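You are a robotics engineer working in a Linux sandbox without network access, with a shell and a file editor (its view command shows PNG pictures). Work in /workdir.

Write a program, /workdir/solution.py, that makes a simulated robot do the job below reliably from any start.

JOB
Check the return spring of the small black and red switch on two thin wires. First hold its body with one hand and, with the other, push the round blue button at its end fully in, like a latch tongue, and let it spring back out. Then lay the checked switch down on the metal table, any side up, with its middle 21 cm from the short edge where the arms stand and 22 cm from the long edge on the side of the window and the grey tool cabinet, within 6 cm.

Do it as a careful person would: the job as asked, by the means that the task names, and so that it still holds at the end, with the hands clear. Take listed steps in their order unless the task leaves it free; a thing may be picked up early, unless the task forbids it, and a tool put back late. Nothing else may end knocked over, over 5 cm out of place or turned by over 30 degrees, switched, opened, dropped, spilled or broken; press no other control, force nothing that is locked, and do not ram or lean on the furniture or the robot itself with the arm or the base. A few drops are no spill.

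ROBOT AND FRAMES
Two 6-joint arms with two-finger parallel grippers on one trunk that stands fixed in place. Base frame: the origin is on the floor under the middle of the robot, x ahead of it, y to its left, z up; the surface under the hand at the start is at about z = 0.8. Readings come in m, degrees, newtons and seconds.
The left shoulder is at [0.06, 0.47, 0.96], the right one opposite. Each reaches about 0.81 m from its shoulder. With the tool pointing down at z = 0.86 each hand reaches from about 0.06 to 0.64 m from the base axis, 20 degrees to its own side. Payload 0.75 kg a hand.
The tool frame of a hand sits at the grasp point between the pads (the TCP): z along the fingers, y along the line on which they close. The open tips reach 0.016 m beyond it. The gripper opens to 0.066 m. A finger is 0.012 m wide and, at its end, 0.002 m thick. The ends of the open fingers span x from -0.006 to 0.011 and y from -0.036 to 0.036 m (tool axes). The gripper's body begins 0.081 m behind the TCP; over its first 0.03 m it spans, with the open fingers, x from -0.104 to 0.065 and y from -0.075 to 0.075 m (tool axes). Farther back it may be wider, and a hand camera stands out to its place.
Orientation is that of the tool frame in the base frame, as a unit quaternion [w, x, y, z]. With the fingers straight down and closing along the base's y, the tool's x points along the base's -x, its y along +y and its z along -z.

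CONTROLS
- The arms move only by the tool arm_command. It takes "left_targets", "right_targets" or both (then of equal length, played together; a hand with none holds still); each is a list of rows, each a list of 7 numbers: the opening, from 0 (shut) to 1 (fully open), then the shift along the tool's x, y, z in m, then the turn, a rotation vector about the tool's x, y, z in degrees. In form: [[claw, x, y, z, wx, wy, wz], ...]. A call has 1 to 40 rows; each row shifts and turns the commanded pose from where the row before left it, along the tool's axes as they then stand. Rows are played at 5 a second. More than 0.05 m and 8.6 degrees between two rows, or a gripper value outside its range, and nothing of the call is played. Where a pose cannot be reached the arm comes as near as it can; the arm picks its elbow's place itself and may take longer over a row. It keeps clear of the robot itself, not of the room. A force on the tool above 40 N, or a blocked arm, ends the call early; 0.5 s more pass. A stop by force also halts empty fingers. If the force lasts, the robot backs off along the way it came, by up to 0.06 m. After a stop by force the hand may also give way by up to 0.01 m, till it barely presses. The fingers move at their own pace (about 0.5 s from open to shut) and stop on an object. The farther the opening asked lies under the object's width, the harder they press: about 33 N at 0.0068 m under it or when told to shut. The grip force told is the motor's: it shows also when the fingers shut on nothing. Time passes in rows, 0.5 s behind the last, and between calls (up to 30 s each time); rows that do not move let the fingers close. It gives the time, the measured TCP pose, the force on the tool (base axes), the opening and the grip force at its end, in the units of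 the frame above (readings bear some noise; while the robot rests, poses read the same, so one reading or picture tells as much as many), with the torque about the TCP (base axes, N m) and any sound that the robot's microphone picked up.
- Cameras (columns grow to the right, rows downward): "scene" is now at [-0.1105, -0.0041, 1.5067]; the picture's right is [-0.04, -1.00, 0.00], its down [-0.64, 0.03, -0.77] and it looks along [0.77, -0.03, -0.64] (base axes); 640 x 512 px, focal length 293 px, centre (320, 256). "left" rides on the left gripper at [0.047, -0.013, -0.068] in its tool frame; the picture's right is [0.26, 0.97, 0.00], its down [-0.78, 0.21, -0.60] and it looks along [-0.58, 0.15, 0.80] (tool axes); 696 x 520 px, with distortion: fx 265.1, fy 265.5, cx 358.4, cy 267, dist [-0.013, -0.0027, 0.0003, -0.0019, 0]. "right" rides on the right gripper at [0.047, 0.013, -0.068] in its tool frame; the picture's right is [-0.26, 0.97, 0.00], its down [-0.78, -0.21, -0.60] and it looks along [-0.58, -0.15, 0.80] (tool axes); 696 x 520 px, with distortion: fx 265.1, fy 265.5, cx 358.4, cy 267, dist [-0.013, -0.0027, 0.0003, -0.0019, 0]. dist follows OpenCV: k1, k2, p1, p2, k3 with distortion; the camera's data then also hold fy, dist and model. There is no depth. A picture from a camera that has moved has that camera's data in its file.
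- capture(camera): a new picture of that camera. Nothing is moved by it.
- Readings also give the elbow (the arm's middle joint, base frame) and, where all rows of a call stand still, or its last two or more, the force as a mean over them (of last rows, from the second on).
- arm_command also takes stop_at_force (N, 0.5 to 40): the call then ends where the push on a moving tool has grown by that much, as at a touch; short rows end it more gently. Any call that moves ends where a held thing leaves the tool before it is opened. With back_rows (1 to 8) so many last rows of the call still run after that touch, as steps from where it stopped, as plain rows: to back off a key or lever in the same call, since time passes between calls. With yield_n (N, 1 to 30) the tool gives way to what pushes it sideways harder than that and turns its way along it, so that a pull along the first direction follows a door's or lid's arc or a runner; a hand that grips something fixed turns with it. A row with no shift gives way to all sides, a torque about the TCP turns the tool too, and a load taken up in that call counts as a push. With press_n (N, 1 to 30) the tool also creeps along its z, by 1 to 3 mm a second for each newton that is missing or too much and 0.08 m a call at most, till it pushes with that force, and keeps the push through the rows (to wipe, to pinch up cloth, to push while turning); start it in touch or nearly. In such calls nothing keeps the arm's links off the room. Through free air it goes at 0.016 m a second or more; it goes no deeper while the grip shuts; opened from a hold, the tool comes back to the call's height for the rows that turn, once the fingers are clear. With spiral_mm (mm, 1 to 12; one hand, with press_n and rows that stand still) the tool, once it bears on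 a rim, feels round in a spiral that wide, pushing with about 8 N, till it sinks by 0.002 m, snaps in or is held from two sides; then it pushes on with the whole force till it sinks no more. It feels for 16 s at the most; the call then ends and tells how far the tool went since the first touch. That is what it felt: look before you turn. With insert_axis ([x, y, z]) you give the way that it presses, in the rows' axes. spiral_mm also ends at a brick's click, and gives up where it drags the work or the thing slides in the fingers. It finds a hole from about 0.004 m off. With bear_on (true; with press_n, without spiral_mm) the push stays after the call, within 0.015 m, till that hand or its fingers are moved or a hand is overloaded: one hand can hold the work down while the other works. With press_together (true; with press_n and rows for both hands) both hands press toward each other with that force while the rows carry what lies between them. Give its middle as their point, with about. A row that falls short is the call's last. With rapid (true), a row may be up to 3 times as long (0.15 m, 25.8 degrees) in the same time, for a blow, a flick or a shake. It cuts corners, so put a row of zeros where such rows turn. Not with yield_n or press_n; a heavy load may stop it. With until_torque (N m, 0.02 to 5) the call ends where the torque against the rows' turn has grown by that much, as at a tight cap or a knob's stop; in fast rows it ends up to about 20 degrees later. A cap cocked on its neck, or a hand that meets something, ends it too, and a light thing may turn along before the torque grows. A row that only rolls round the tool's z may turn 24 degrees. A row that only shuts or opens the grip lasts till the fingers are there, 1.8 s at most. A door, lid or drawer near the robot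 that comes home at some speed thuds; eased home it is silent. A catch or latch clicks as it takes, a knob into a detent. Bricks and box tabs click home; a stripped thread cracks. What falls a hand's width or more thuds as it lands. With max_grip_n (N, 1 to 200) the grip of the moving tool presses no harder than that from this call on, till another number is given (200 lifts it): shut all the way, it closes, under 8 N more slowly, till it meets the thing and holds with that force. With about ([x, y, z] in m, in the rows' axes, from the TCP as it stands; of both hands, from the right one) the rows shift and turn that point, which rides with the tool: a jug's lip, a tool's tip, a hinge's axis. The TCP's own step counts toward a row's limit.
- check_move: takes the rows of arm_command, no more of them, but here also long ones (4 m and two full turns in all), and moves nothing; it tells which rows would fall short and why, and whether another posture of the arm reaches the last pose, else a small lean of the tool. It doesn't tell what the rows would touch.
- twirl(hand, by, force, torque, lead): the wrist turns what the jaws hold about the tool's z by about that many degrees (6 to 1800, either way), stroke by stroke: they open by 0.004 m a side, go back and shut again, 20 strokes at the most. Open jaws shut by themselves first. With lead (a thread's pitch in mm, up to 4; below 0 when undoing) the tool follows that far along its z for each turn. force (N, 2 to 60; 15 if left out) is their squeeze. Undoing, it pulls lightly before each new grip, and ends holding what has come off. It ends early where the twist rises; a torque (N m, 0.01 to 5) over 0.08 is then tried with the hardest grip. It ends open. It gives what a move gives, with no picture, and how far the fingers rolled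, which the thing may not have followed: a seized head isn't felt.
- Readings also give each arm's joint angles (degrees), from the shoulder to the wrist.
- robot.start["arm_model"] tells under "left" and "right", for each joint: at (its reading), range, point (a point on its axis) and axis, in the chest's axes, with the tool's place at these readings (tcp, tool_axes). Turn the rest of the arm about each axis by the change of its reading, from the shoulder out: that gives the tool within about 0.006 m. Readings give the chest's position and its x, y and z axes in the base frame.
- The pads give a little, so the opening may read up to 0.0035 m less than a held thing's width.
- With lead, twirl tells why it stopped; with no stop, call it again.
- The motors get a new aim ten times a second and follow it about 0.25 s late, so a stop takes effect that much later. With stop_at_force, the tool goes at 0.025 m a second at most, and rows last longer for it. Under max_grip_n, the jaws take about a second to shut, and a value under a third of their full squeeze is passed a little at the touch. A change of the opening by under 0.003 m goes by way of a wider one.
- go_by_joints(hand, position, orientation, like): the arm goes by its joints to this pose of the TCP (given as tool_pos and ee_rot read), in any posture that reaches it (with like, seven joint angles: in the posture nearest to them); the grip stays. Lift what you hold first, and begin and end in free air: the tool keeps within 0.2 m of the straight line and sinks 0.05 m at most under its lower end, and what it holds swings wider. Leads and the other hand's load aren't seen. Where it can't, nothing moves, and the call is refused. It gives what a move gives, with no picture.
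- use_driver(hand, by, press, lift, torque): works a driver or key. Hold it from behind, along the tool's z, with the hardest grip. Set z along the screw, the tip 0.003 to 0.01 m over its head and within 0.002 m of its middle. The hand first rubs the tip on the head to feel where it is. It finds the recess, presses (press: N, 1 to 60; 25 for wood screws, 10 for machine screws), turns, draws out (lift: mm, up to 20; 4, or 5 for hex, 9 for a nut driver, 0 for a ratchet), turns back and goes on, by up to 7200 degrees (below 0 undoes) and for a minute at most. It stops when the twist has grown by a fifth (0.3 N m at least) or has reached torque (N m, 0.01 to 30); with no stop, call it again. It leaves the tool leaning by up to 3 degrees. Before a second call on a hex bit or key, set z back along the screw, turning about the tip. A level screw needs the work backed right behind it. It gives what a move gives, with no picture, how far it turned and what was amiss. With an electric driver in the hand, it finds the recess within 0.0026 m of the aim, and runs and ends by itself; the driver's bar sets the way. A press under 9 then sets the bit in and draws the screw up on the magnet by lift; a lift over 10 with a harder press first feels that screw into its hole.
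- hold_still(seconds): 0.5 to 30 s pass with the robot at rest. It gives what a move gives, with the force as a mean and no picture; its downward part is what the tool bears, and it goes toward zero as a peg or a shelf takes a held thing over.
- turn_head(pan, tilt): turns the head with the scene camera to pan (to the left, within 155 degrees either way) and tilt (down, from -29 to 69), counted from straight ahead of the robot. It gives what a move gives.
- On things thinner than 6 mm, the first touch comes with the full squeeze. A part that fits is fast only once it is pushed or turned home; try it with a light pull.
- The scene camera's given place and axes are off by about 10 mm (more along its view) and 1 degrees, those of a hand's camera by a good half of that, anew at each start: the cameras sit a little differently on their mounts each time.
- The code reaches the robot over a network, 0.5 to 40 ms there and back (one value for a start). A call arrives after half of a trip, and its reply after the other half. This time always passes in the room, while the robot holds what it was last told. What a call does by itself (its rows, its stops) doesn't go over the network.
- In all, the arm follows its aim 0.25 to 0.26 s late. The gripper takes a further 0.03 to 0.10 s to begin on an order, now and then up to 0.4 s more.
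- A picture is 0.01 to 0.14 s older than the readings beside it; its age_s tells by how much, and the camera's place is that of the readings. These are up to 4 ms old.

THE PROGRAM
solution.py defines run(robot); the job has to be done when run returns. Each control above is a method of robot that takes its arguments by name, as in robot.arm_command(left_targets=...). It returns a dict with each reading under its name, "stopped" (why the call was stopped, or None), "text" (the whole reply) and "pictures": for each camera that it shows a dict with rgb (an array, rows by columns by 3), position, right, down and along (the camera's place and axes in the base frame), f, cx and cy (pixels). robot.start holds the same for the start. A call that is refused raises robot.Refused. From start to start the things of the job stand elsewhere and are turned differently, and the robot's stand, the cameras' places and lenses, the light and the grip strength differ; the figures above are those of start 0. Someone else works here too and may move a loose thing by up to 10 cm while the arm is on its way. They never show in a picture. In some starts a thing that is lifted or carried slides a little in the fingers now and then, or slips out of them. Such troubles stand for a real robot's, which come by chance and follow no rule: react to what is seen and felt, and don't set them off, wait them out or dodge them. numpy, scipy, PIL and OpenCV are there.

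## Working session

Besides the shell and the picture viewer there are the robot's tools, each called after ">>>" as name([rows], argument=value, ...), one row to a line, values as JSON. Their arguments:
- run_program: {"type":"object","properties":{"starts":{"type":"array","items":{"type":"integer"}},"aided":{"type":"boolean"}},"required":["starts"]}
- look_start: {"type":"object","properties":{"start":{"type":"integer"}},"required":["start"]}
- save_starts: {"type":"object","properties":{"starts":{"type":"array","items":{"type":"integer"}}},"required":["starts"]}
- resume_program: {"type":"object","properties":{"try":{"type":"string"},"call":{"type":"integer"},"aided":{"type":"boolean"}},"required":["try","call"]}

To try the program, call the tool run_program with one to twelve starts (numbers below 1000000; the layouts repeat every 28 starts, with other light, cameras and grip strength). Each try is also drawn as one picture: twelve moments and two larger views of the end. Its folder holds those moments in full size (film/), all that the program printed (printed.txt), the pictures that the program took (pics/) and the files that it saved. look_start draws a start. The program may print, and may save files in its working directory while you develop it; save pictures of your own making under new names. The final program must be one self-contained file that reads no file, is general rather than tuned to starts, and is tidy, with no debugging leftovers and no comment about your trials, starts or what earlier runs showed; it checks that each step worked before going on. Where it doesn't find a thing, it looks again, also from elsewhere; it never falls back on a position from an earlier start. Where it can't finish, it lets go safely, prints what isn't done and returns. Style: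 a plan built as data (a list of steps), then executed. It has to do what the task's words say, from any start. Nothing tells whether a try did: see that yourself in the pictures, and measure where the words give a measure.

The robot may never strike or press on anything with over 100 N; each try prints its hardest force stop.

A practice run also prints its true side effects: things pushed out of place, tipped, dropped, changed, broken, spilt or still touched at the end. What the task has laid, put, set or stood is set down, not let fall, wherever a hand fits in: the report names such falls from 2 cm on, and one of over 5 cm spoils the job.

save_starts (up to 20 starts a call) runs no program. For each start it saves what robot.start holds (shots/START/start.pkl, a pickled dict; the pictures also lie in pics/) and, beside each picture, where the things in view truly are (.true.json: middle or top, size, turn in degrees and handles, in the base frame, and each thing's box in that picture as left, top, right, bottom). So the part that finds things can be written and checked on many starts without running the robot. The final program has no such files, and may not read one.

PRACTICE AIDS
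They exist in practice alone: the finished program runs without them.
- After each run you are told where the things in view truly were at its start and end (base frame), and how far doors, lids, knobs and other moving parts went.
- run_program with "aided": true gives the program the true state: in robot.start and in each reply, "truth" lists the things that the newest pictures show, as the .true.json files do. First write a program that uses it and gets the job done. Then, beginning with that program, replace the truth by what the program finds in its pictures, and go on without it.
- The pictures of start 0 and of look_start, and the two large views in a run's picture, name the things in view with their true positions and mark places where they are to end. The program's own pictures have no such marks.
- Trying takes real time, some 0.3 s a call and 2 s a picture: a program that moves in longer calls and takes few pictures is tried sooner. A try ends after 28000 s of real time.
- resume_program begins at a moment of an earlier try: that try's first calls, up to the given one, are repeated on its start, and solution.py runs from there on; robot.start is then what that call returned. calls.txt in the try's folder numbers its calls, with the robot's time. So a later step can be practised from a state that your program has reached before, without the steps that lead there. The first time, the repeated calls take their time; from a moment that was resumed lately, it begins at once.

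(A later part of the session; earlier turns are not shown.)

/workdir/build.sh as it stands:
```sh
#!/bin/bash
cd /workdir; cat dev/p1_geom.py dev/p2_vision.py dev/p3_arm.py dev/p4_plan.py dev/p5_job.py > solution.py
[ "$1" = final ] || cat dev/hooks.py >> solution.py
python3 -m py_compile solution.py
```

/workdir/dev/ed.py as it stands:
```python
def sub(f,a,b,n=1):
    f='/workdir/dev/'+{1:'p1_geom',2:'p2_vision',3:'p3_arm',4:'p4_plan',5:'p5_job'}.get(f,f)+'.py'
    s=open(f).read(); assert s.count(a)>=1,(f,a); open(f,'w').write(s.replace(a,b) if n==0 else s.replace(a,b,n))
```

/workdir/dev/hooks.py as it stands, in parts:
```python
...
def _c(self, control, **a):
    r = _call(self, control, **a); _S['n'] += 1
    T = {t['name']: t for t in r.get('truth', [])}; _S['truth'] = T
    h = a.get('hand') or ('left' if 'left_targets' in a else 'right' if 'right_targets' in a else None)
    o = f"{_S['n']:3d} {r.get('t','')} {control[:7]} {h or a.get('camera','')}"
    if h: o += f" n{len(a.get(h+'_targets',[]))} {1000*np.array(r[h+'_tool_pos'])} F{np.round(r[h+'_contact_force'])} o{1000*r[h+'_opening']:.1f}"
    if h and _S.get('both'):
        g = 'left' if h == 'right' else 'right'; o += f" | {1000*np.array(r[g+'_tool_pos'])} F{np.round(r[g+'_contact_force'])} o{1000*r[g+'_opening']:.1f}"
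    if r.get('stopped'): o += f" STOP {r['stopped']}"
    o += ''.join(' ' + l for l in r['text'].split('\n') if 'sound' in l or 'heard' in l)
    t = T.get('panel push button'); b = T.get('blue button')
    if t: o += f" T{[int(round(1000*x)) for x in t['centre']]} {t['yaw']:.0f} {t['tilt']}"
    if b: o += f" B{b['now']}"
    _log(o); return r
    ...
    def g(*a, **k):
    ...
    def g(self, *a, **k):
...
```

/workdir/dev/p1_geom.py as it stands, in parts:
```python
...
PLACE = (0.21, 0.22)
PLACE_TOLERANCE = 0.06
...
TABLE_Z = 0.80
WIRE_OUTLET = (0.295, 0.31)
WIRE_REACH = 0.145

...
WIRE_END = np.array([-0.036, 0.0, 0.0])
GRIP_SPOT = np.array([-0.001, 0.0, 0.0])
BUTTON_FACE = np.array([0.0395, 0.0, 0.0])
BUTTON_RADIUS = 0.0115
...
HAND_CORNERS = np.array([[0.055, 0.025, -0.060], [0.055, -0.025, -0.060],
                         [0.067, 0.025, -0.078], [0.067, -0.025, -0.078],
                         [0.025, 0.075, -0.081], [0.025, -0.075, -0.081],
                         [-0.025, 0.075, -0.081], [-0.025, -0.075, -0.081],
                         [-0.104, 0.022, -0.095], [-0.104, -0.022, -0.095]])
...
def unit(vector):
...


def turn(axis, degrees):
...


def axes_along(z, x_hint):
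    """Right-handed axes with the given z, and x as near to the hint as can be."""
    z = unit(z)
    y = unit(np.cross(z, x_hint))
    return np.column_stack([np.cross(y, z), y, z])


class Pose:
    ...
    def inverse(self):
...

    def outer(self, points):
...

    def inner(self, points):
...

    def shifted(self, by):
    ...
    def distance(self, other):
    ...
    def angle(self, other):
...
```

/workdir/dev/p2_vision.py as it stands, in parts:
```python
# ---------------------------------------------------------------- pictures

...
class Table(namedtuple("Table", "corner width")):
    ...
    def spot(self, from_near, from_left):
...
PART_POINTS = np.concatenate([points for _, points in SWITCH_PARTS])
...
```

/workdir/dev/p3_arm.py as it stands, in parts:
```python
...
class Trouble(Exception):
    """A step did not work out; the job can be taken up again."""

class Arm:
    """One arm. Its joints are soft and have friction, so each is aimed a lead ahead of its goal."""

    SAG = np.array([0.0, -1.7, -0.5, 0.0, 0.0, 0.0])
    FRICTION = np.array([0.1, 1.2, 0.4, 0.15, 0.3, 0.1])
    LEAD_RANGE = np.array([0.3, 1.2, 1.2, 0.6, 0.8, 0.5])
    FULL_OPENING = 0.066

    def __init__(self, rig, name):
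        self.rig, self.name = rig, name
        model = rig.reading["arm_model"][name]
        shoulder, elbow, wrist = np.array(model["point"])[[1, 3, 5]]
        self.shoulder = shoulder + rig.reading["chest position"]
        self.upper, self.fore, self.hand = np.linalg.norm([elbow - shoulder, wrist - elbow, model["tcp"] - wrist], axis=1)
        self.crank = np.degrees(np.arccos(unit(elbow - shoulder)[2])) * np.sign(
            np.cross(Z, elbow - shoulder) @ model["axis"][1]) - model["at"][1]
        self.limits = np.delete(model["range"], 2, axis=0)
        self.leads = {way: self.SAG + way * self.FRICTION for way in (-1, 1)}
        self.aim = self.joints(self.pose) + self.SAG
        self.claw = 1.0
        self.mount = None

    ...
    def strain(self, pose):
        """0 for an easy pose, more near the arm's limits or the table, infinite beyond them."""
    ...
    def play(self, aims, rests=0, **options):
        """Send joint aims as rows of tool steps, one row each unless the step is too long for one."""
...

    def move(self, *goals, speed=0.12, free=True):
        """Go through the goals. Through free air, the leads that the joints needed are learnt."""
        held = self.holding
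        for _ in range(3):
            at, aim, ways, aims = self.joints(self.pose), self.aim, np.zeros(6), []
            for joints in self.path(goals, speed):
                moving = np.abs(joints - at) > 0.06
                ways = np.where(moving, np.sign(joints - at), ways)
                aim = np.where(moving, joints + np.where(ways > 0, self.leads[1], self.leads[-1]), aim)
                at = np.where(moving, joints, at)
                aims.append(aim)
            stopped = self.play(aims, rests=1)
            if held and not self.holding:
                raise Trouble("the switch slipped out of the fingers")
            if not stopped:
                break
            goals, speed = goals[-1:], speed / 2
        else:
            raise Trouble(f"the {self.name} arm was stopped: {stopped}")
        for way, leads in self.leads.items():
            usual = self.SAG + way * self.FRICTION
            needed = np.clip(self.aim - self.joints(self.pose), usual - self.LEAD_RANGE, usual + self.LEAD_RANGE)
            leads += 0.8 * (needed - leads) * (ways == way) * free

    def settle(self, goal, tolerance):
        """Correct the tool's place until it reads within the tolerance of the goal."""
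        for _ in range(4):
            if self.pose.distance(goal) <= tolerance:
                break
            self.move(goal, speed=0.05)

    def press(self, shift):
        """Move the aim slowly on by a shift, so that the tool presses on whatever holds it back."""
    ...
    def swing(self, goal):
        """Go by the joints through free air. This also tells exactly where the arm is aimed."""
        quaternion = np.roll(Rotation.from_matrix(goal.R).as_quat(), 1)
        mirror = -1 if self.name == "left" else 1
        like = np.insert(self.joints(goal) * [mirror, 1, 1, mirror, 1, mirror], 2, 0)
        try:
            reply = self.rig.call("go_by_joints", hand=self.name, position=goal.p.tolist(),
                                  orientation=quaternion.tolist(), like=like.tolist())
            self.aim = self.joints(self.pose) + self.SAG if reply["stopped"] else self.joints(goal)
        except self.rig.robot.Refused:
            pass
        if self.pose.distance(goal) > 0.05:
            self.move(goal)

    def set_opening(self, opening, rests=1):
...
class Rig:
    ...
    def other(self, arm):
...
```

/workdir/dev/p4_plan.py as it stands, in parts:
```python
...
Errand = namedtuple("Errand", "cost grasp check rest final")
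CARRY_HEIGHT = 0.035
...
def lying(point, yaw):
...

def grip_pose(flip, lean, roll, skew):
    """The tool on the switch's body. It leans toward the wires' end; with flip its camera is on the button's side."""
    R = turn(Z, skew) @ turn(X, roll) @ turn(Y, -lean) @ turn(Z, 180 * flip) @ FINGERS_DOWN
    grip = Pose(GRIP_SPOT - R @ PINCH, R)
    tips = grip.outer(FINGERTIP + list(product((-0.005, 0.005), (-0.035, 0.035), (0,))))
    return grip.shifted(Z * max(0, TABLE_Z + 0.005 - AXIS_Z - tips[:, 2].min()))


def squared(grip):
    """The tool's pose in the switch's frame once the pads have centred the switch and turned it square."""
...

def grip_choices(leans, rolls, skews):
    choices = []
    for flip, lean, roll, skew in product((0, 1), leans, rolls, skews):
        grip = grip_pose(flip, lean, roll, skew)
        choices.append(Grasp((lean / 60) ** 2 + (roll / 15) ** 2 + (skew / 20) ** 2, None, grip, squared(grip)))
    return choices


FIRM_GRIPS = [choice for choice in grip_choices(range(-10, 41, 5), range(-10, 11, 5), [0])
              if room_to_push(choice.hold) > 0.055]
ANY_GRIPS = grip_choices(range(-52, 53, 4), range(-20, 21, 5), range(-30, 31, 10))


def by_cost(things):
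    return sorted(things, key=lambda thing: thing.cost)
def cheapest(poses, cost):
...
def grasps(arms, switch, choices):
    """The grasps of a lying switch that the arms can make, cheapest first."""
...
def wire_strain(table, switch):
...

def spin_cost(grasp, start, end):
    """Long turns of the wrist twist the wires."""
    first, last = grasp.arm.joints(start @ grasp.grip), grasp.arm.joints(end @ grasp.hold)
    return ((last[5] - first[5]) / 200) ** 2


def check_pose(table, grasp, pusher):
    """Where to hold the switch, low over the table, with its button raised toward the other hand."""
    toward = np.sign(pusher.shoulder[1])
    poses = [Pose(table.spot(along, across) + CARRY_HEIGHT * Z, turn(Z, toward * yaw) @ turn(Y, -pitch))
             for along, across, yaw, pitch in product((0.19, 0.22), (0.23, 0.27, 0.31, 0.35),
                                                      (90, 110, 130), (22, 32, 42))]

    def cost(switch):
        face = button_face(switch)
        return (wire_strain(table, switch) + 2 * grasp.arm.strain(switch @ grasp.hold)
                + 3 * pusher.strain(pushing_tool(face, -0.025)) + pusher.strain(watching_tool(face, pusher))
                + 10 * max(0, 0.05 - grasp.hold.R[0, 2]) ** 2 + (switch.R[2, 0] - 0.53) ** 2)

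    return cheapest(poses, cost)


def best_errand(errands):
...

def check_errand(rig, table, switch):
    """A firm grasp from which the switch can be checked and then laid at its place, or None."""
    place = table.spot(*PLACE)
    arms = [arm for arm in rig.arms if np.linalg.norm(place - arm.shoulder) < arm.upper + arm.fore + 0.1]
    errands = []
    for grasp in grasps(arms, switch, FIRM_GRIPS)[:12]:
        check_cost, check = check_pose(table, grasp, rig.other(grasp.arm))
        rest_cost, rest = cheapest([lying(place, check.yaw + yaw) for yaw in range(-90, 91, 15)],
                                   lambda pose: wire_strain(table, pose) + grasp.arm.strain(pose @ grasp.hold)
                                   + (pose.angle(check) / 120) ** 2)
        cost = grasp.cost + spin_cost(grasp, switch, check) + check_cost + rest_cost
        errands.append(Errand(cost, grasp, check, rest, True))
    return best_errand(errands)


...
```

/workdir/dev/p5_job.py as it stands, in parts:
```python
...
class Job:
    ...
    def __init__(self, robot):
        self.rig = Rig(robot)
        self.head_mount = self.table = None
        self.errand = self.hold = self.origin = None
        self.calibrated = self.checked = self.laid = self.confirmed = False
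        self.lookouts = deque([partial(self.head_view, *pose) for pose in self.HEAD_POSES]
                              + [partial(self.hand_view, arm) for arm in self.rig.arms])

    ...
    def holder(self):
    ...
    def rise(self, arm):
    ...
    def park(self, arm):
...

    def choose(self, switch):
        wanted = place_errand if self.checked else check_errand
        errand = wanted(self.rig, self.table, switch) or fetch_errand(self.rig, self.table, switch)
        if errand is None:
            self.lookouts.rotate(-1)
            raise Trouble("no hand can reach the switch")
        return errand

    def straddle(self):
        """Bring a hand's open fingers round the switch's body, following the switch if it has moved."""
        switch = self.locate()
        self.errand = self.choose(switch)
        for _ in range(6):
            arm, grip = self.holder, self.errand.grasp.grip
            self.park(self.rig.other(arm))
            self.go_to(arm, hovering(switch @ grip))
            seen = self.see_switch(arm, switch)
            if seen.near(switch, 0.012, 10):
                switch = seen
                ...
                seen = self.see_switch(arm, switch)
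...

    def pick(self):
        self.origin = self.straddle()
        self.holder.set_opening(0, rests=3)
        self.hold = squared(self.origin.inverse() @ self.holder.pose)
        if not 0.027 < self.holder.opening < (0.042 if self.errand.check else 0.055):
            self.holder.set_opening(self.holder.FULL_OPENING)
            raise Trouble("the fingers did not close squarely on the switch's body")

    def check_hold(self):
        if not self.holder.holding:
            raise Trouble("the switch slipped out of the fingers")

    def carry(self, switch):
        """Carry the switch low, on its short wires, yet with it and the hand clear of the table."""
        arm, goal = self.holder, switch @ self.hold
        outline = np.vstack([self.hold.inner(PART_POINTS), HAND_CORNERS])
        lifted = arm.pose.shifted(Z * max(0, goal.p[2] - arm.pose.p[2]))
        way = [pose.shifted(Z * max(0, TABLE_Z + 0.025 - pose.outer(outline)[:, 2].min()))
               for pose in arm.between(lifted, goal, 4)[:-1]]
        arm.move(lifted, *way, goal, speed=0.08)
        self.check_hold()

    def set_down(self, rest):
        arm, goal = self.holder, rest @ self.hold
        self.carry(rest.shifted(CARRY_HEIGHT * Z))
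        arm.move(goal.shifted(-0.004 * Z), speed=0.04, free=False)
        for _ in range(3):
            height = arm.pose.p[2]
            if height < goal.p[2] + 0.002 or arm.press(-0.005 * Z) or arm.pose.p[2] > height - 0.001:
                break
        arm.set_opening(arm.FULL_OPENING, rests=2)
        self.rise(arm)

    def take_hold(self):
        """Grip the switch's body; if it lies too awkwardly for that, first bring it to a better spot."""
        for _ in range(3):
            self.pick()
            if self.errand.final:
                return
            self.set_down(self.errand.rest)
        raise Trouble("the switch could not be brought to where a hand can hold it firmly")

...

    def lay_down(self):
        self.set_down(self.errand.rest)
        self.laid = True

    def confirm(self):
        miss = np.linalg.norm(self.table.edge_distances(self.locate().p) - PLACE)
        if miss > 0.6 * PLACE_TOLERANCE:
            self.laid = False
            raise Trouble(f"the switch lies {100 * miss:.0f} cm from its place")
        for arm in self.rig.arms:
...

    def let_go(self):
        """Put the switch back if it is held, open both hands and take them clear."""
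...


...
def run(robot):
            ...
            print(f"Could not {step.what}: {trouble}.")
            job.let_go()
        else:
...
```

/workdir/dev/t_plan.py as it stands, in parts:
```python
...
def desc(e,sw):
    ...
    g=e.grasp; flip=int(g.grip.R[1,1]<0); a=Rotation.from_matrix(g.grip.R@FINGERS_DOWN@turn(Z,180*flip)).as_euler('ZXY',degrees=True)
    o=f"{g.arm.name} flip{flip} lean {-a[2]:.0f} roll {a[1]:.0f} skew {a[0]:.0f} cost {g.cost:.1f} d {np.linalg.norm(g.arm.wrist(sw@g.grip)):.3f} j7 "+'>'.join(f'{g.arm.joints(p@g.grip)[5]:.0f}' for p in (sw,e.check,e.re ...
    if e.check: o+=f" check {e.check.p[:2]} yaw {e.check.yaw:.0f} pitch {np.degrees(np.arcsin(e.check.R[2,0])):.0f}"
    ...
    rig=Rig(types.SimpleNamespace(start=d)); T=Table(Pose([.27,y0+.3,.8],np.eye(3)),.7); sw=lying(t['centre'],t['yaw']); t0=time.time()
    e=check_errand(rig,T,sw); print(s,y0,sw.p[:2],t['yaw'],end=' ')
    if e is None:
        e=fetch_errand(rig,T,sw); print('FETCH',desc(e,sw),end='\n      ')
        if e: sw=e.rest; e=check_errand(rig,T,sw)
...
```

```bash
cd /workdir && python3 - <<'E'
import sys; sys.path.insert(0,'/workdir/dev')
from ed import sub
def between(n,a,b,new):
    f='/workdir/dev/'+{3:'p3_arm',4:'p4_plan',5:'p5_job'}[n]+'.py'; s=open(f).read(); i=s.index(a); j=s.index(b,i) if b else len(s); open(f,'w').write(s[:i]+new+s[j:])
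sub(1,"GRIP_SPOT = np.array([-0.001, 0.0, 0.0])\n","BODY = np.array([-0.001, 0.0, 0.0])\nCOLLAR = np.array([0.031, 0.0, 0.0])\n")
sub(1,"WIRE_REACH = 0.145","WIRE_REACH = 0.14")
sub(3,'''class Arm:''','''class Snag(Trouble):
    """Something holds the carried switch back."""


class Arm:''')
sub(3,'''                self.aim = self.joints(self.pose) + self.SAG
                return''','''                self.aim = self.joints(self.pose)
                return''')
sub(3,'''self.aim = self.joints(self.pose) + self.SAG if reply["stopped"] else self.joints(goal)''','''self.aim = self.joints(self.pose if reply["stopped"] else goal)''')
between(3,"    def move(self","    def settle",'''    def lead(self, path):
        """The aims that draw the joints along a path, and the way that each joint turns last."""
        at, aim, ways, aims = self.joints(self.pose), self.aim, np.zeros(6), []
        for joints in path:
            moving = np.abs(joints - at) > 0.06
            ways = np.where(moving, np.sign(joints - at), ways)
            aim = np.where(moving, joints + np.where(ways > 0, self.leads[1], self.leads[-1]), aim)
            at = np.where(moving, joints, at)
            aims.append(aim)
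        return aims, ways

    def learn_leads(self, ways):
        for way, leads in self.leads.items():
            usual = self.SAG + way * self.FRICTION
            needed = np.clip(self.aim - self.joints(self.pose), usual - self.LEAD_RANGE, usual + self.LEAD_RANGE)
            leads += 0.8 * (needed - leads) * (ways == way)

    def move(self, *goals, speed=0.12, free=True):
        """Go through the goals. At long reach friction alone can stop the arm: go on while it makes headway."""
        held, path, stalls = self.holding, self.path(goals, speed), 0
        for _ in range(12):
            start, (aims, ways) = self.pose, self.lead(path)
            stopped = self.play(aims, rests=1)
            if held and not self.holding:
                raise Trouble("the switch slipped out of the fingers")
            if not stopped:
                self.learn_leads(ways * free)
                return
            stalls += self.pose.distance(start) < 0.008
            if stalls > (0 if held else 2):
                break
            passed = np.abs(path - self.joints(self.pose)).sum(1).argmin()
            path = self.path(map(self.tool, path[:passed:-3][::-1] or path[-1:]), speed / 2)
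        raise Snag("the switch is held back") if held else Trouble(f"the {self.name} arm is held back")

''')
sub(4,"def grip_pose(flip, lean, roll, skew):","def grip_pose(spot, flip, lean, roll, skew):")
sub(4,"The tool on the switch's body. It leans toward the wires' end; with flip its camera is on the button's side.","The tool on a spot of the switch. It leans toward the wires; with flip its camera is on the button's side.")
sub(4,"GRIP_SPOT - R","spot - R")
sub(4,"def grip_choices(leans","def grip_choices(spot, leans")
sub(4,"grip_pose(flip, lean, roll, skew)\n","grip_pose(spot, flip, lean, roll, skew)\n")
sub(4,"grip_choices(range","grip_choices(BODY, range",0)
sub(4,"range(-30, 31, 10))\n","range(-30, 31, 10))\n# By the collar, the fingers are ahead of any wire that lies along the body, and so don't pinch it.\nCOLLAR_GRIPS = grip_choices(COLLAR, range(-45, 46, 5), range(-20, 21, 5), [0])\n")
between(4,"def spin_cost","def check_pose",'''def winding(table, grasp, start, end):
    """Long turns twist the wires, and sweeping the button past their outlet winds them round it."""
    moved = grasp.arm.joints(end @ grasp.hold) - grasp.arm.joints(start @ grasp.grip)
    outlets = np.array([switch.inner(table.spot(*WIRE_OUTLET)) for switch in (start, end)])
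    first, last = np.degrees(np.arctan2(outlets[:, 1], outlets[:, 0])) % 360
    turned = nearest_angle(end.yaw - start.yaw, moved[0] - moved[5])
    round_outlet = nearest_angle(last - first + turned, 0)
    return (moved[5] / 200) ** 2 + (0 if 0 < first + round_outlet - turned < 360 else 3)


''')
sub(1,'''def axes_along(''','''def nearest_angle(angle, near):
    """The angle, give or take whole turns, that is nearest to another."""
    return near + (angle - near + 180) % 360 - 180


def axes_along(''')
between(4,"def check_errand",None,'''def holders(rig, table):
    """The arms that reach the switch's place."""
    return [arm for arm in rig.arms if np.linalg.norm(table.spot(*PLACE) - arm.shoulder) < arm.upper + arm.fore + 0.08]


def check_errand(rig, table, switch, grips):
    """A grasp from which the switch can be checked and then laid at its place, or None."""
    errands = []
    for grasp in grasps(holders(rig, table), switch, grips)[:30]:
        check_cost, check = check_pose(table, grasp, rig.other(grasp.arm))
        rest_cost, rest = cheapest([lying(table.spot(*PLACE), check.yaw + yaw) for yaw in range(-90, 91, 15)],
                                   lambda pose: wire_strain(table, pose) + grasp.arm.strain(pose @ grasp.hold)
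                                   + (pose.angle(check) / 150) ** 2)
        cost = grasp.cost + winding(table, grasp, switch, check) + check_cost + rest_cost
        errands.append(Errand(cost, grasp, check, rest, True))
    return best_errand(errands)


def move_errand(rig, table, switch, grips, rests, final):
    """A grasp that brings the switch to one of the rests (a cost for each pose), or None."""
    errands = []
    for grasp in grasps(rig.arms, switch, grips)[:100]:
        cost, rest = cheapest(list(rests), lambda pose: rests[pose] + grasp.arm.strain(pose @ grasp.hold)
                              + winding(table, grasp, switch, pose))
        errands.append(Errand(grasp.cost + cost, grasp, None, rest, final))
    return best_errand(errands)


def place_errand(rig, table, switch, grips):
    """Lay the switch at its place."""
    poses = [lying(table.spot(*PLACE), yaw) for yaw in range(0, 360, 15)]
    return move_errand(rig, table, switch, grips, {pose: wire_strain(table, pose) for pose in poses}, True)


def fetch_errand(rig, table, switch, grips):
    """Bring the switch nearer, with its wires trailing behind it, to where a hand can take it firmly."""
    rests = {}
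    for bearing, aside in product((170, 180, 190), range(-75, 76, 15)):
        pose = lying(table.spot(*WIRE_OUTLET) + 0.12 * turn(Z, bearing)[:, 0], bearing + aside)
        rests[pose] = (aside / 100) ** 2 + min(choice.cost + arm.strain(pose @ choice.grip)
                                               for arm, choice in product(holders(rig, table), FIRM_GRIPS))
    return move_errand(rig, table, switch, grips, rests, False)


def nearest_rest(table, arm, hold, checked):
    """Where to set the held switch down at once: off the outlet but no farther from it, and off its place till checked."""
    switch, outlet = arm.pose @ hold.inverse(), table.spot(*WIRE_OUTLET)
    shifts = sorted(np.linspace(-0.06, 0.06, 13), key=abs)

    def cost(pose):
        out = np.linalg.norm(pose.p - outlet)
        amiss = [0.06 - out, out - np.linalg.norm((switch.p - outlet)[:2]),
                 0 if checked else PLACE_TOLERANCE + 0.02 - np.linalg.norm(pose.p - table.spot(*PLACE))]
        return arm.strain(pose @ hold) + (pose.distance(switch) / 0.05) ** 2 + np.sum(np.maximum(amiss, 0) / 0.01)

    return cheapest([lying(switch.p + [x, y, 0], switch.yaw) for x, y in product(shifts, shifts)], cost)[1]


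''')
sub(5,"self.errand = self.hold = self.origin = None\n        self.calibrated =","self.errand = self.hold = None\n        self.snagged = self.calibrated =")
between(5,"    def choose","    def straddle",'''    def choose(self, switch):
        """The first errand, of those that lead on from here, that an arm can do."""
        wishes = [(place_errand, ANY_GRIPS) if self.checked else (check_errand, FIRM_GRIPS), (fetch_errand, ANY_GRIPS)]
        if self.snagged:
            wishes.insert(0, (place_errand if self.checked else fetch_errand, COLLAR_GRIPS))
        for plan_errand, grips in wishes:
            errand = plan_errand(self.rig, self.table, switch, grips)
            if errand:
                return errand
        self.lookouts.rotate(-1)
        raise Trouble("no hand can reach the switch")

''')
between(5,"    def pick","    def check_hold",'''    def pick(self):
        switch = self.straddle()
        self.holder.set_opening(0, rests=3)
        self.hold, self.snagged = squared(switch.inverse() @ self.holder.pose), False
        least, most = (0.029, 0.042) if self.errand.check else (0.022, 0.055)
        if not least < self.holder.opening < most:
            self.holder.set_opening(self.holder.FULL_OPENING)
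            raise Trouble("the fingers did not close squarely on the switch")

''')
between(5,"    def carry","    def take_hold",'''    def carry(self, switch):
        """Carry the switch low, on its short wires, yet with it and the hand clear of the table."""
        arm, goal = self.holder, switch @ self.hold
        outline = np.vstack([self.hold.inner(PART_POINTS), HAND_CORNERS])
        lifted = arm.pose.shifted(Z * max(0, goal.p[2] - arm.pose.p[2]))
        way = [pose.shifted(Z * max(0, TABLE_Z + 0.025 - pose.outer(outline)[:, 2].min()))
               for pose in arm.between(lifted, goal, 4)[:-1]]
        arm.move(lifted, *way, goal, speed=0.06)
        self.check_hold()
        if (arm.pose.p - goal.p) @ unit((self.table.spot(*WIRE_OUTLET) - goal.p) * [1, 1, 0]) > 0.014:
            raise Snag("the wires hold the switch back")

    def lower(self, rest):
        """Lower the switch till the table bears it, and only then let go."""
        arm, goal = self.holder, rest @ self.hold
        arm.move(goal.shifted(-0.004 * Z), speed=0.04, free=False)
        for _ in range(3):
            height = arm.pose.p[2]
            if height < goal.p[2] + 0.002 or arm.press(-0.005 * Z) or arm.pose.p[2] > height - 0.001:
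                break
        arm.set_opening(arm.FULL_OPENING, rests=2)
        self.rise(arm)

    def set_down(self, rest):
        self.carry(rest.shifted(CARRY_HEIGHT * Z))
        self.lower(rest)

''')
between(5,"    def lay_down","    def confirm",'''    def lay_down(self):
        """Set the switch down at its place, or as near to it as its wires let it go."""
        try:
            self.set_down(self.errand.rest)
        except Snag as snag:
            self.let_go(snag)
        self.laid = True

''')
between(5,"    def let_go","# ------",'''    def let_go(self, trouble):
        """Set the switch down if it is held, open both hands and take them clear."""
        self.snagged |= isinstance(trouble, Snag)
        troubles = suppress(Trouble, self.rig.robot.Refused)
        for arm in sorted(self.rig.arms, key=lambda arm: arm.holding):
            if arm.holding:
                rest = nearest_rest(self.table, arm, self.hold, self.checked)
                with troubles:
                    self.carry(rest.shifted(0.02 * Z))
                with troubles:
                    self.check_hold()
                    self.lower(rest)
            with troubles:
                arm.set_opening(arm.FULL_OPENING, rests=2)
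                self.park(arm)


''')
sub(5,"job.let_go()","job.let_go(trouble)")
s=open('/workdir/dev/t_plan.py').read().replace("check_errand(rig,T,sw)","check_errand(rig,T,sw,FIRM_GRIPS)").replace("fetch_errand(rig,T,sw)","fetch_errand(rig,T,sw,ANY_GRIPS)").replace("cost {g.cost:.1f}","cost {g.cost:.1f}/{e.cost:.1f}")
open('/workdir/dev/t_plan.py','w').write(s)
sub('hooks',"cost {g.cost:.1f}","cost {g.cost:.1f}/{e.cost:.1f}{' COLLAR' if a[0] is COLLAR_GRIPS else ''}")
sub('hooks','''o += f" STOP {r['stopped']}"''','''o += " STOP " + r['stopped'].replace('stopped in ', '').replace('the force on the tool passed its limit at ', '').split('(the read')[0][:70]''')
E
cat >> dev/ed.py <<'E'
def between(n,a,b,new):
    f='/workdir/dev/'+{1:'p1_geom',2:'p2_vision',3:'p3_arm',4:'p4_plan',5:'p5_job'}[n]+'.py'; s=open(f).read(); i=s.index(a); j=s.index(b,i) if b else len(s); open(f,'w').write(s[:i]+new+s[j:])
E
./build.sh && python3 dev/t_plan.py | head -26
```

```text
0 0.1 [ 0.58 -0.05] 180.0 FETCH right flip0 lean -36 roll 0 skew -0 cost 0.4/0.4 d 0.573 j7 -117>-127 rest [0.45 0.07] -155
      left flip1 lean 5 roll 0 skew -0 cost 0.0/0.6 d 0.569 j7 -68>-102>-46 check [0.49 0.05] yaw -90 pitch 32 rest [0.48 0.18] -165 1.5
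1 -0.1 [0.58 0.03] 24.0 right flip0 lean 40 roll 5 skew -0 cost 1.1/1.8 d 0.590 j7 33>-112>-84 check [ 0.49 -0.07] yaw 90 pitch 22 rest [ 0.48 -0.02] 105 0.2
2 0.05 [0.58 0.17] 45.0 left flip1 lean 20 roll -5 skew -0 cost 0.2/1.6 d 0.570 j7 91>-92>-59 check [0.49 0.04] yaw -110 pitch 22 rest [0.48 0.13] -155 0.6
3 0.15 [0.57 0.02] 94.0 FETCH left flip0 lean -36 roll -5 skew -0 cost 0.6/1.0 d 0.582 j7 -112>-85 rest [0.45 0.16] 110
      left flip1 lean 15 roll 0 skew -0 cost 0.1/0.9 d 0.549 j7 27>-78>-37 check [0.49 0.1 ] yaw -90 pitch 32 rest [0.48 0.23] -165 1.5
4 0.1 [ 0.59 -0.05] -174.0 FETCH right flip0 lean -36 roll 0 skew -0 cost 0.4/0.4 d 0.575 j7 -126>-127 rest [0.45 0.07] -155
      left flip1 lean 5 roll 0 skew -0 cost 0.0/0.6 d 0.569 j7 -68>-102>-46 check [0.49 0.05] yaw -90 pitch 32 rest [0.48 0.18] -165 1.4
5 0.0 [ 0.62 -0.13] -13.0 FETCH right flip1 lean 36 roll 0 skew -0 cost 0.4/1.8 d 0.570 j7 -111>94 rest [0.45 0.01] 110
      left flip1 lean -10 roll 0 skew -0 cost 0.0/1.7 d 0.574 j7 22>-119>-64 check [ 0.49 -0.01] yaw -90 pitch 42 rest [0.48 0.08] -165 0.9
6 -0.1 [ 0.61 -0.19] 72.0 right flip1 lean 20 roll 0 skew -0 cost 0.1/3.4 d 0.573 j7 124>90>125 check [ 0.49 -0.07] yaw 90 pitch 22 rest [ 0.48 -0.02] 90 0.6
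7 -0.1 [ 0.66 -0.21] 51.0 right flip1 lean 25 roll 0 skew -0 cost 0.2/3.4 d 0.573 j7 141>82>106 check [ 0.49 -0.07] yaw 90 pitch 22 rest [ 0.48 -0.02] 105 0.6
8 -0.1 [ 0.64 -0.17] 91.0 right flip1 lean 30 roll -10 skew -0 cost 0.9/4.0 d 0.582 j7 95>60>94 check [ 0.49 -0.07] yaw 90 pitch 22 rest [ 0.48 -0.02] 105 0.4
9 0.1 [0.41 0.07] -112.0 left flip1 lean 20 roll 0 skew -0 cost 0.1/0.5 d 0.502 j7 -97>-85>-38 check [0.49 0.05] yaw -110 pitch 22 rest [0.48 0.18] -170 0.7
10 0.05 [ 0.53 -0.03] -98.0 left flip0 lean 40 roll 10 skew 0 cost 1.1/1.9 d 0.584 j7 80>123>130 check [0.49 0.04] yaw -110 pitch 22 rest [0.48 0.13] -140 0.2
11 0.1 [0.47 0.06] -159.0 left flip1 lean -0 roll 5 skew -0 cost 0.1/0.8 d 0.569 j7 -64>-110>-46 check [0.49 0.05] yaw -90 pitch 32 rest [0.48 0.18] -165 0.5
12 0.1 [0.5  0.07] 84.0 left flip1 lean -5 roll -5 skew -0 cost 0.1/1.6 d 0.571 j7 54>-114>-55 check [0.49 0.05] yaw -90 pitch 32 rest [0.48 0.18] -165 0.3
13 0.05 [ 0.58 -0.1 ] -79.0 FETCH right flip0 lean -28 roll 5 skew -10 cost 0.6/1.1 d 0.578 j7 106>171 rest [0.45 0.02] -110
      left flip0 lean 15 roll 0 skew -0 cost 0.1/0.7 d 0.574 j7 69>84>132 check [0.49 0.  ] yaw -90 pitch 32 rest [0.48 0.13] -165 1.4
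14 0.1 [0.58 0.23] -31.0 left flip0 lean 10 roll 0 skew -0 cost 0.0/3.7 d 0.544 j7 7>85>135 check [0.49 0.05] yaw -90 pitch 32 rest [0.48 0.18] -165 0.7
15 0.0 [0.67 0.07] 27.0 FETCH left flip1 lean 40 roll -15 skew -20 cost 3.5/5.3 d 0.594 j7 115>-94 rest [0.45 0.01] -115
      left flip1 lean 10 roll 5 skew -0 cost 0.1/1.0 d 0.571 j7 -109>-112>-80 check [ 0.49 -0.05] yaw -90 pitch 32 rest [0.48 0.08] -135 1.0
16 0.0 [ 0.61 -0.15] -104.0 FETCH right flip1 lean -24 roll 5 skew -0 cost 0.3/0.8 d 0.572 j7 -59>45 rest [0.45 0.01] -160
      left flip1 lean -0 roll 10 skew -0 cost 0.4/1.2 d 0.572 j7 -67>-123>-53 check [ 0.49 -0.01] yaw -90 pitch 32 rest [0.48 0.08] -165 1.1
17 0.15 [ 0.64 -0.01] -67.0 FETCH left flip0 lean 52 roll 10 skew 10 cost 3.2/3.7 d 0.589 j7 41>134 rest [0.45 0.12] -140
      left flip1 lean 5 roll 0 skew -0 cost 0.0/0.6 d 0.530 j7 -78>-94>-41 check [0.49 0.1 ] yaw -90 pitch 32 rest [0.48 0.23] -165 1.0
```

>>> run_program(starts=[3,7,8,14,15], aided=true)

```text
start 3: the program ran to its end; ended at 190 s after 153 calls; force stops 4, the hardest at 40 N; side effects: none; picture: runs/008_start3/film.png
truly, at the start (base frame, m): panel push button middle [0.567, 0.024, 0.817], turned 94.0 degrees; aluminium plate top [0.4, 0.15, 0.8], turned 90.0 degrees; felt pen cap middle [0.371, 0.273, 0.806], turned 37.0 degrees; slim felt pen middle [0.336, 0.318, 0.806], turned 37.0 degrees; screwdriver middle [0.327, -0.197, 0.808], turned -54.0 degrees; paper slip middle [0.373, 0.123, 0.8], its own corners [[0.407, 0.08, 0.8], [0.4, 0.17, 0.8], [0.34, 0.165, 0.8], [0.347, 0.076, 0.8]], 100% lying open; ruler middle [0.5, -0.13, 0.801], turned -180.0 degrees; pendant cable middle [0.518, 0.081, 0.729]
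truly, at the end (base frame, m): panel push button middle [0.489, 0.211, 0.819], turned 156.0 degrees; blue button middle [0.456, 0.225, 0.815], slid to -0.0 (shut 0.0, open 0.004); aluminium plate top [0.4, 0.15, 0.8], turned 90.0 degrees; slim felt pen middle [0.336, 0.318, 0.806], turned 37.0 degrees; felt pen cap middle [0.371, 0.273, 0.806], turned 37.0 degrees; screwdriver middle [0.327, -0.197, 0.808], turned -54.0 degrees; button wire middle [0.509, 0.177, 0.818]
truly, parts that move: blue button slides from 0 (shut) to 4 (open) mm: -0 at the start, -0 to 4 on the way, -0 at the end; emergency stop button slides from 0 (shut) to 5 (open) mm: 0 at the start, 0 to 0 on the way, 0 at the end
Could not see it lie there with the hands clear: the switch lies 5 cm from its place.
Done: the button went fully in and sprang back, and the switch lies at its place.

start 7: the program ran to its end; ended at 76 s after 56 calls; force stops 0; side effects: none; picture: runs/008_start7/film.png
truly, at the start (base frame, m): panel push button middle [0.66, -0.215, 0.818], turned 51.0 degrees; aluminium plate top [0.4, -0.1, 0.8], turned 90.0 degrees; slim felt pen middle [0.336, 0.068, 0.806], turned 37.0 degrees; felt pen cap middle [0.371, 0.023, 0.806], turned 37.0 degrees; paper slip middle [0.373, -0.128, 0.8], its own corners [[0.407, -0.17, 0.8], [0.4, -0.081, 0.8], [0.34, -0.085, 0.8], [0.347, -0.175, 0.8]], 100% lying open; screwdriver middle [0.327, -0.447, 0.808], turned -54.0 degrees; ruler middle [0.5, -0.38, 0.801], turned 180.0 degrees; button wire middle [0.6, -0.167, 0.812]; button wire middle [0.609, -0.182, 0.807]; pendant cable middle [0.521, -0.172, 0.729]
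truly, at the end (base frame, m): panel push button middle [0.493, -0.022, 0.817], turned 92.0 degrees; blue button middle [0.494, 0.014, 0.816], slid to -0.0 (shut 0.0, open 0.004); aluminium plate top [0.4, -0.1, 0.8], turned 90.0 degrees; screwdriver middle [0.327, -0.447, 0.808], turned -54.0 degrees; ruler middle [0.5, -0.38, 0.801], turned 180.0 degrees; paper slip middle [0.373, -0.128, 0.8], its own corners [[0.407, -0.17, 0.8], [0.4, -0.081, 0.8], [0.34, -0.085, 0.8], [0.347, -0.175, 0.8]], 100% lying open
truly, parts that move: blue button slides from 0 (shut) to 4 (open) mm: -0 at the start, -0 to 4 on the way, -0 at the end
Done: the button went fully in and sprang back, and the switch lies at its place.

start 8: the program ran to its end; ended at 78 s after 60 calls; force stops 0; side effects: none; picture: runs/008_start8/film.png
truly, at the start (base frame, m): panel push button middle [0.636, -0.165, 0.818], turned 91.0 degrees; aluminium plate top [0.4, -0.1, 0.8], turned 90.0 degrees; felt pen cap middle [0.371, 0.023, 0.806], turned 37.0 degrees; slim felt pen middle [0.336, 0.068, 0.806], turned 37.0 degrees; paper slip middle [0.373, -0.128, 0.8], its own corners [[0.407, -0.17, 0.8], [0.4, -0.081, 0.8], [0.34, -0.085, 0.8], [0.347, -0.175, 0.8]], 100% lying open; ruler middle [0.5, -0.38, 0.801], turned 180.0 degrees; screwdriver middle [0.327, -0.447, 0.808], turned -54.0 degrees; button wire middle [0.586, -0.164, 0.811]; button wire middle [0.6, -0.156, 0.807]; pendant cable middle [0.521, -0.171, 0.729]; folded cardboard strip middle [0.759, -0.391, 0.852], turned 93.0 degrees
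truly, at the end (base frame, m): panel push button middle [0.488, -0.03, 0.819], turned 107.0 degrees; blue button middle [0.479, 0.005, 0.814], slid to -0.0 (shut 0.0, open 0.004); aluminium plate top [0.4, -0.1, 0.8], turned 90.0 degrees; screwdriver middle [0.327, -0.447, 0.808], turned -54.0 degrees; ruler middle [0.5, -0.38, 0.801], turned 180.0 degrees; paper slip middle [0.373, -0.128, 0.8], its own corners [[0.407, -0.17, 0.8], [0.4, -0.081, 0.8], [0.34, -0.085, 0.8], [0.347, -0.175, 0.8]], 100% lying open
truly, parts that move: blue button slides from 0 (shut) to 4 (open) mm: -0 at the start, -0 to 4 on the way, -0 at the end; emergency stop button slides from 0 (shut) to 5 (open) mm: 0 at the start, 0 to 0 on the way, 0 at the end
Done: the button went fully in and sprang back, and the switch lies at its place.

start 14: the program ran to its end; ended at 83 s after 68 calls; force stops 0; side effects: none; picture: runs/008_start14/film.png
truly, at the start (base frame, m): panel push button middle [0.581, 0.229, 0.817], turned -31.0 degrees; aluminium plate top [0.4, 0.1, 0.8], turned 90.0 degrees; screwdriver middle [0.327, -0.247, 0.808], turned -54.0 degrees; ruler middle [0.5, -0.18, 0.801], turned -180.0 degrees; paper slip middle [0.373, 0.073, 0.8], its own corners [[0.407, 0.03, 0.8], [0.4, 0.12, 0.8], [0.34, 0.115, 0.8], [0.347, 0.026, 0.8]], 100% lying open; pendant cable middle [0.521, 0.029, 0.729]; felt pen cap middle [0.371, 0.223, 0.806], turned 37.0 degrees
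truly, at the end (base frame, m): panel push button middle [0.513, 0.159, 0.819], turned -159.0 degrees; aluminium plate top [0.4, 0.1, 0.8], turned 90.0 degrees; slim felt pen middle [0.336, 0.268, 0.806], turned 37.0 degrees; screwdriver middle [0.327, -0.247, 0.808], turned -54.0 degrees; felt pen cap middle [0.371, 0.223, 0.806], turned 37.0 degrees; ruler middle [0.5, -0.18, 0.801], turned -180.0 degrees
truly, parts that move: emergency stop button slides from 0 (shut) to 5 (open) mm: 0 at the start, 0 to 0 on the way, 0 at the end; pendant minus key slides from 0 (shut) to 2 (open) mm: -0 at the start, -0 to -0 on the way, -0 at the end; blue button slides from 0 (shut) to 4 (open) mm: -0 at the start, -0 to 4 on the way, -0 at the end
Done: the button went fully in and sprang back, and the switch lies at its place.

start 15: the program ran to its end; ended at 104 s after 75 calls; force stops 2, the hardest at 40 N; side effects: none; picture: runs/008_start15/film.png
truly, at the start (base frame, m): panel push button middle [0.665, 0.075, 0.817], turned 27.0 degrees; aluminium plate top [0.4, 0.0, 0.8], turned 90.0 degrees; screwdriver middle [0.327, -0.347, 0.808], turned -54.0 degrees; paper slip middle [0.373, -0.028, 0.8], its own corners [[0.407, -0.07, 0.8], [0.4, 0.019, 0.8], [0.34, 0.015, 0.8], [0.347, -0.075, 0.8]], 100% lying open; ruler middle [0.5, -0.28, 0.801], turned 180.0 degrees; pendant cable middle [0.52, -0.071, 0.729]; felt pen cap middle [0.371, 0.123, 0.806], turned 37.0 degrees; slim felt pen middle [0.336, 0.168, 0.806], turned 37.0 degrees; folded cardboard strip middle [0.759, -0.291, 0.852], turned 93.0 degrees
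truly, at the end (base frame, m): panel push button middle [0.487, 0.072, 0.818], turned -134.0 degrees; aluminium plate top [0.4, 0.0, 0.8], turned 90.0 degrees; screwdriver middle [0.327, -0.347, 0.808], turned -54.0 degrees; ruler middle [0.5, -0.28, 0.801], turned 180.0 degrees; slim felt pen middle [0.336, 0.168, 0.806], turned 37.0 degrees
truly, parts that move: emergency stop button slides from 0 (shut) to 5 (open) mm: 0 at the start, 0 to 0 on the way, 0 at the end; pendant minus key slides from 0 (shut) to 2 (open) mm: -0 at the start, -0 to -0 on the way, -0 at the end; pendant run key slides from 0 (shut) to 2 (open) mm: -0 at the start, -0 to -0 on the way, -0 at the end; blue button slides from 0 (shut) to 4 (open) mm: -0 at the start, -0 to 4 on the way, -0 at the end
Done: the button went fully in and sprang back, and the switch lies at its place.
```

```bash
cd /workdir && ./st.sh 008
```

```text
--- 008_start14
1.24(z+0) 
  check left flip0 lean 10 roll 0 skew -0 cost 0.0/3.8 d 0.541 j7 3>85>136 1.54(z-3) 1.55(z-2) d0.2 d0.1 BNONE PUSH <click@48> d0.5 1.46(z+0) Fmax 31
--- 008_start15
1.02(z+0) 
  fetch left flip1 lean 44 roll -20 skew -20 cost 4.6/6.4 d 0.589 j7 119>-98 0.82(z+0) 0.88(z+2) 0.78(z+1) STOP@32: row 3 (left hand): 40 N T[464, 10, 847] -116 87 STOP@33: row 3 (left hand): 40 N T[466, 8, 860] -115 87 0.77(z+0) 
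  check left flip1 lean 20 roll 10 skew -0 cost 0.7/1.8 d 0.579 j7 -88>-90>-84 1.51(z+7) 1.51(z+8) d0.4 d-0.1 d1.2 PUSH <click@60> d0.9 0.98(z+0) Fmax 37
--- 008_start3
1.22(z+0) 
  fetch left flip0 lean -40 roll -5 skew 10 cost 1.1/2.1 d 0.582 j7 -119>75 1.57(z-4) 1.53(z-3) 1.45(z-2) 1.49(z+0) 
  check left flip1 lean -0 roll 5 skew -0 cost 0.1/0.7 d 0.573 j7 -50>-77>-35 1.48(z-2) 1.53(z-3) 1.57(z-2) d0.0 d-0.1 PUSH STOP@62: row 3 (right hand): 40 N heard: click, click, cli d0.7 d-0.0 d-0.2 d3.2 PUSH STOP@95: row 3 (right hand): 40 N T[524, 131, 838] -106 89 STOP@96: row 3 (right hand): 40 N T[524, 131, 838] -106 89 d0.6 d0.1 d0.4 STOP@109: row 2 (right hand): 40 N T[524, 131, 838] -106 89 PUSH <click@121> d0.1 1.64(z+0) TROUBLE 1.65(z+0) 
  place left flip1 lean -0 roll 0 skew -0 cost 0.0/0.1 d 0.540 j7 -44>0 1.47(z-5) 1.61(z-4) 1.57(z-2) 1.41(z+0) Fmax 38
--- 008_start7
1.30(z+0) 
  check right flip1 lean 25 roll 0 skew -0 cost 0.2/3.5 d 0.575 j7 143>83>120 1.62(z-5) 1.54(z-4) d0.3 d0.2 PUSH <click@41> <click@44> d-0.2 1.27(z+0) Fmax 33
--- 008_start8
1.09(z+0) 
  check right flip1 lean 30 roll -10 skew -0 cost 2.7/5.9 d 0.599 j7 90>61>93 1.52(z-6) 1.60(z-6) d0.2 d0.1 PUSH <click@45> d-0.0 1.25(z+0) Fmax 30
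```

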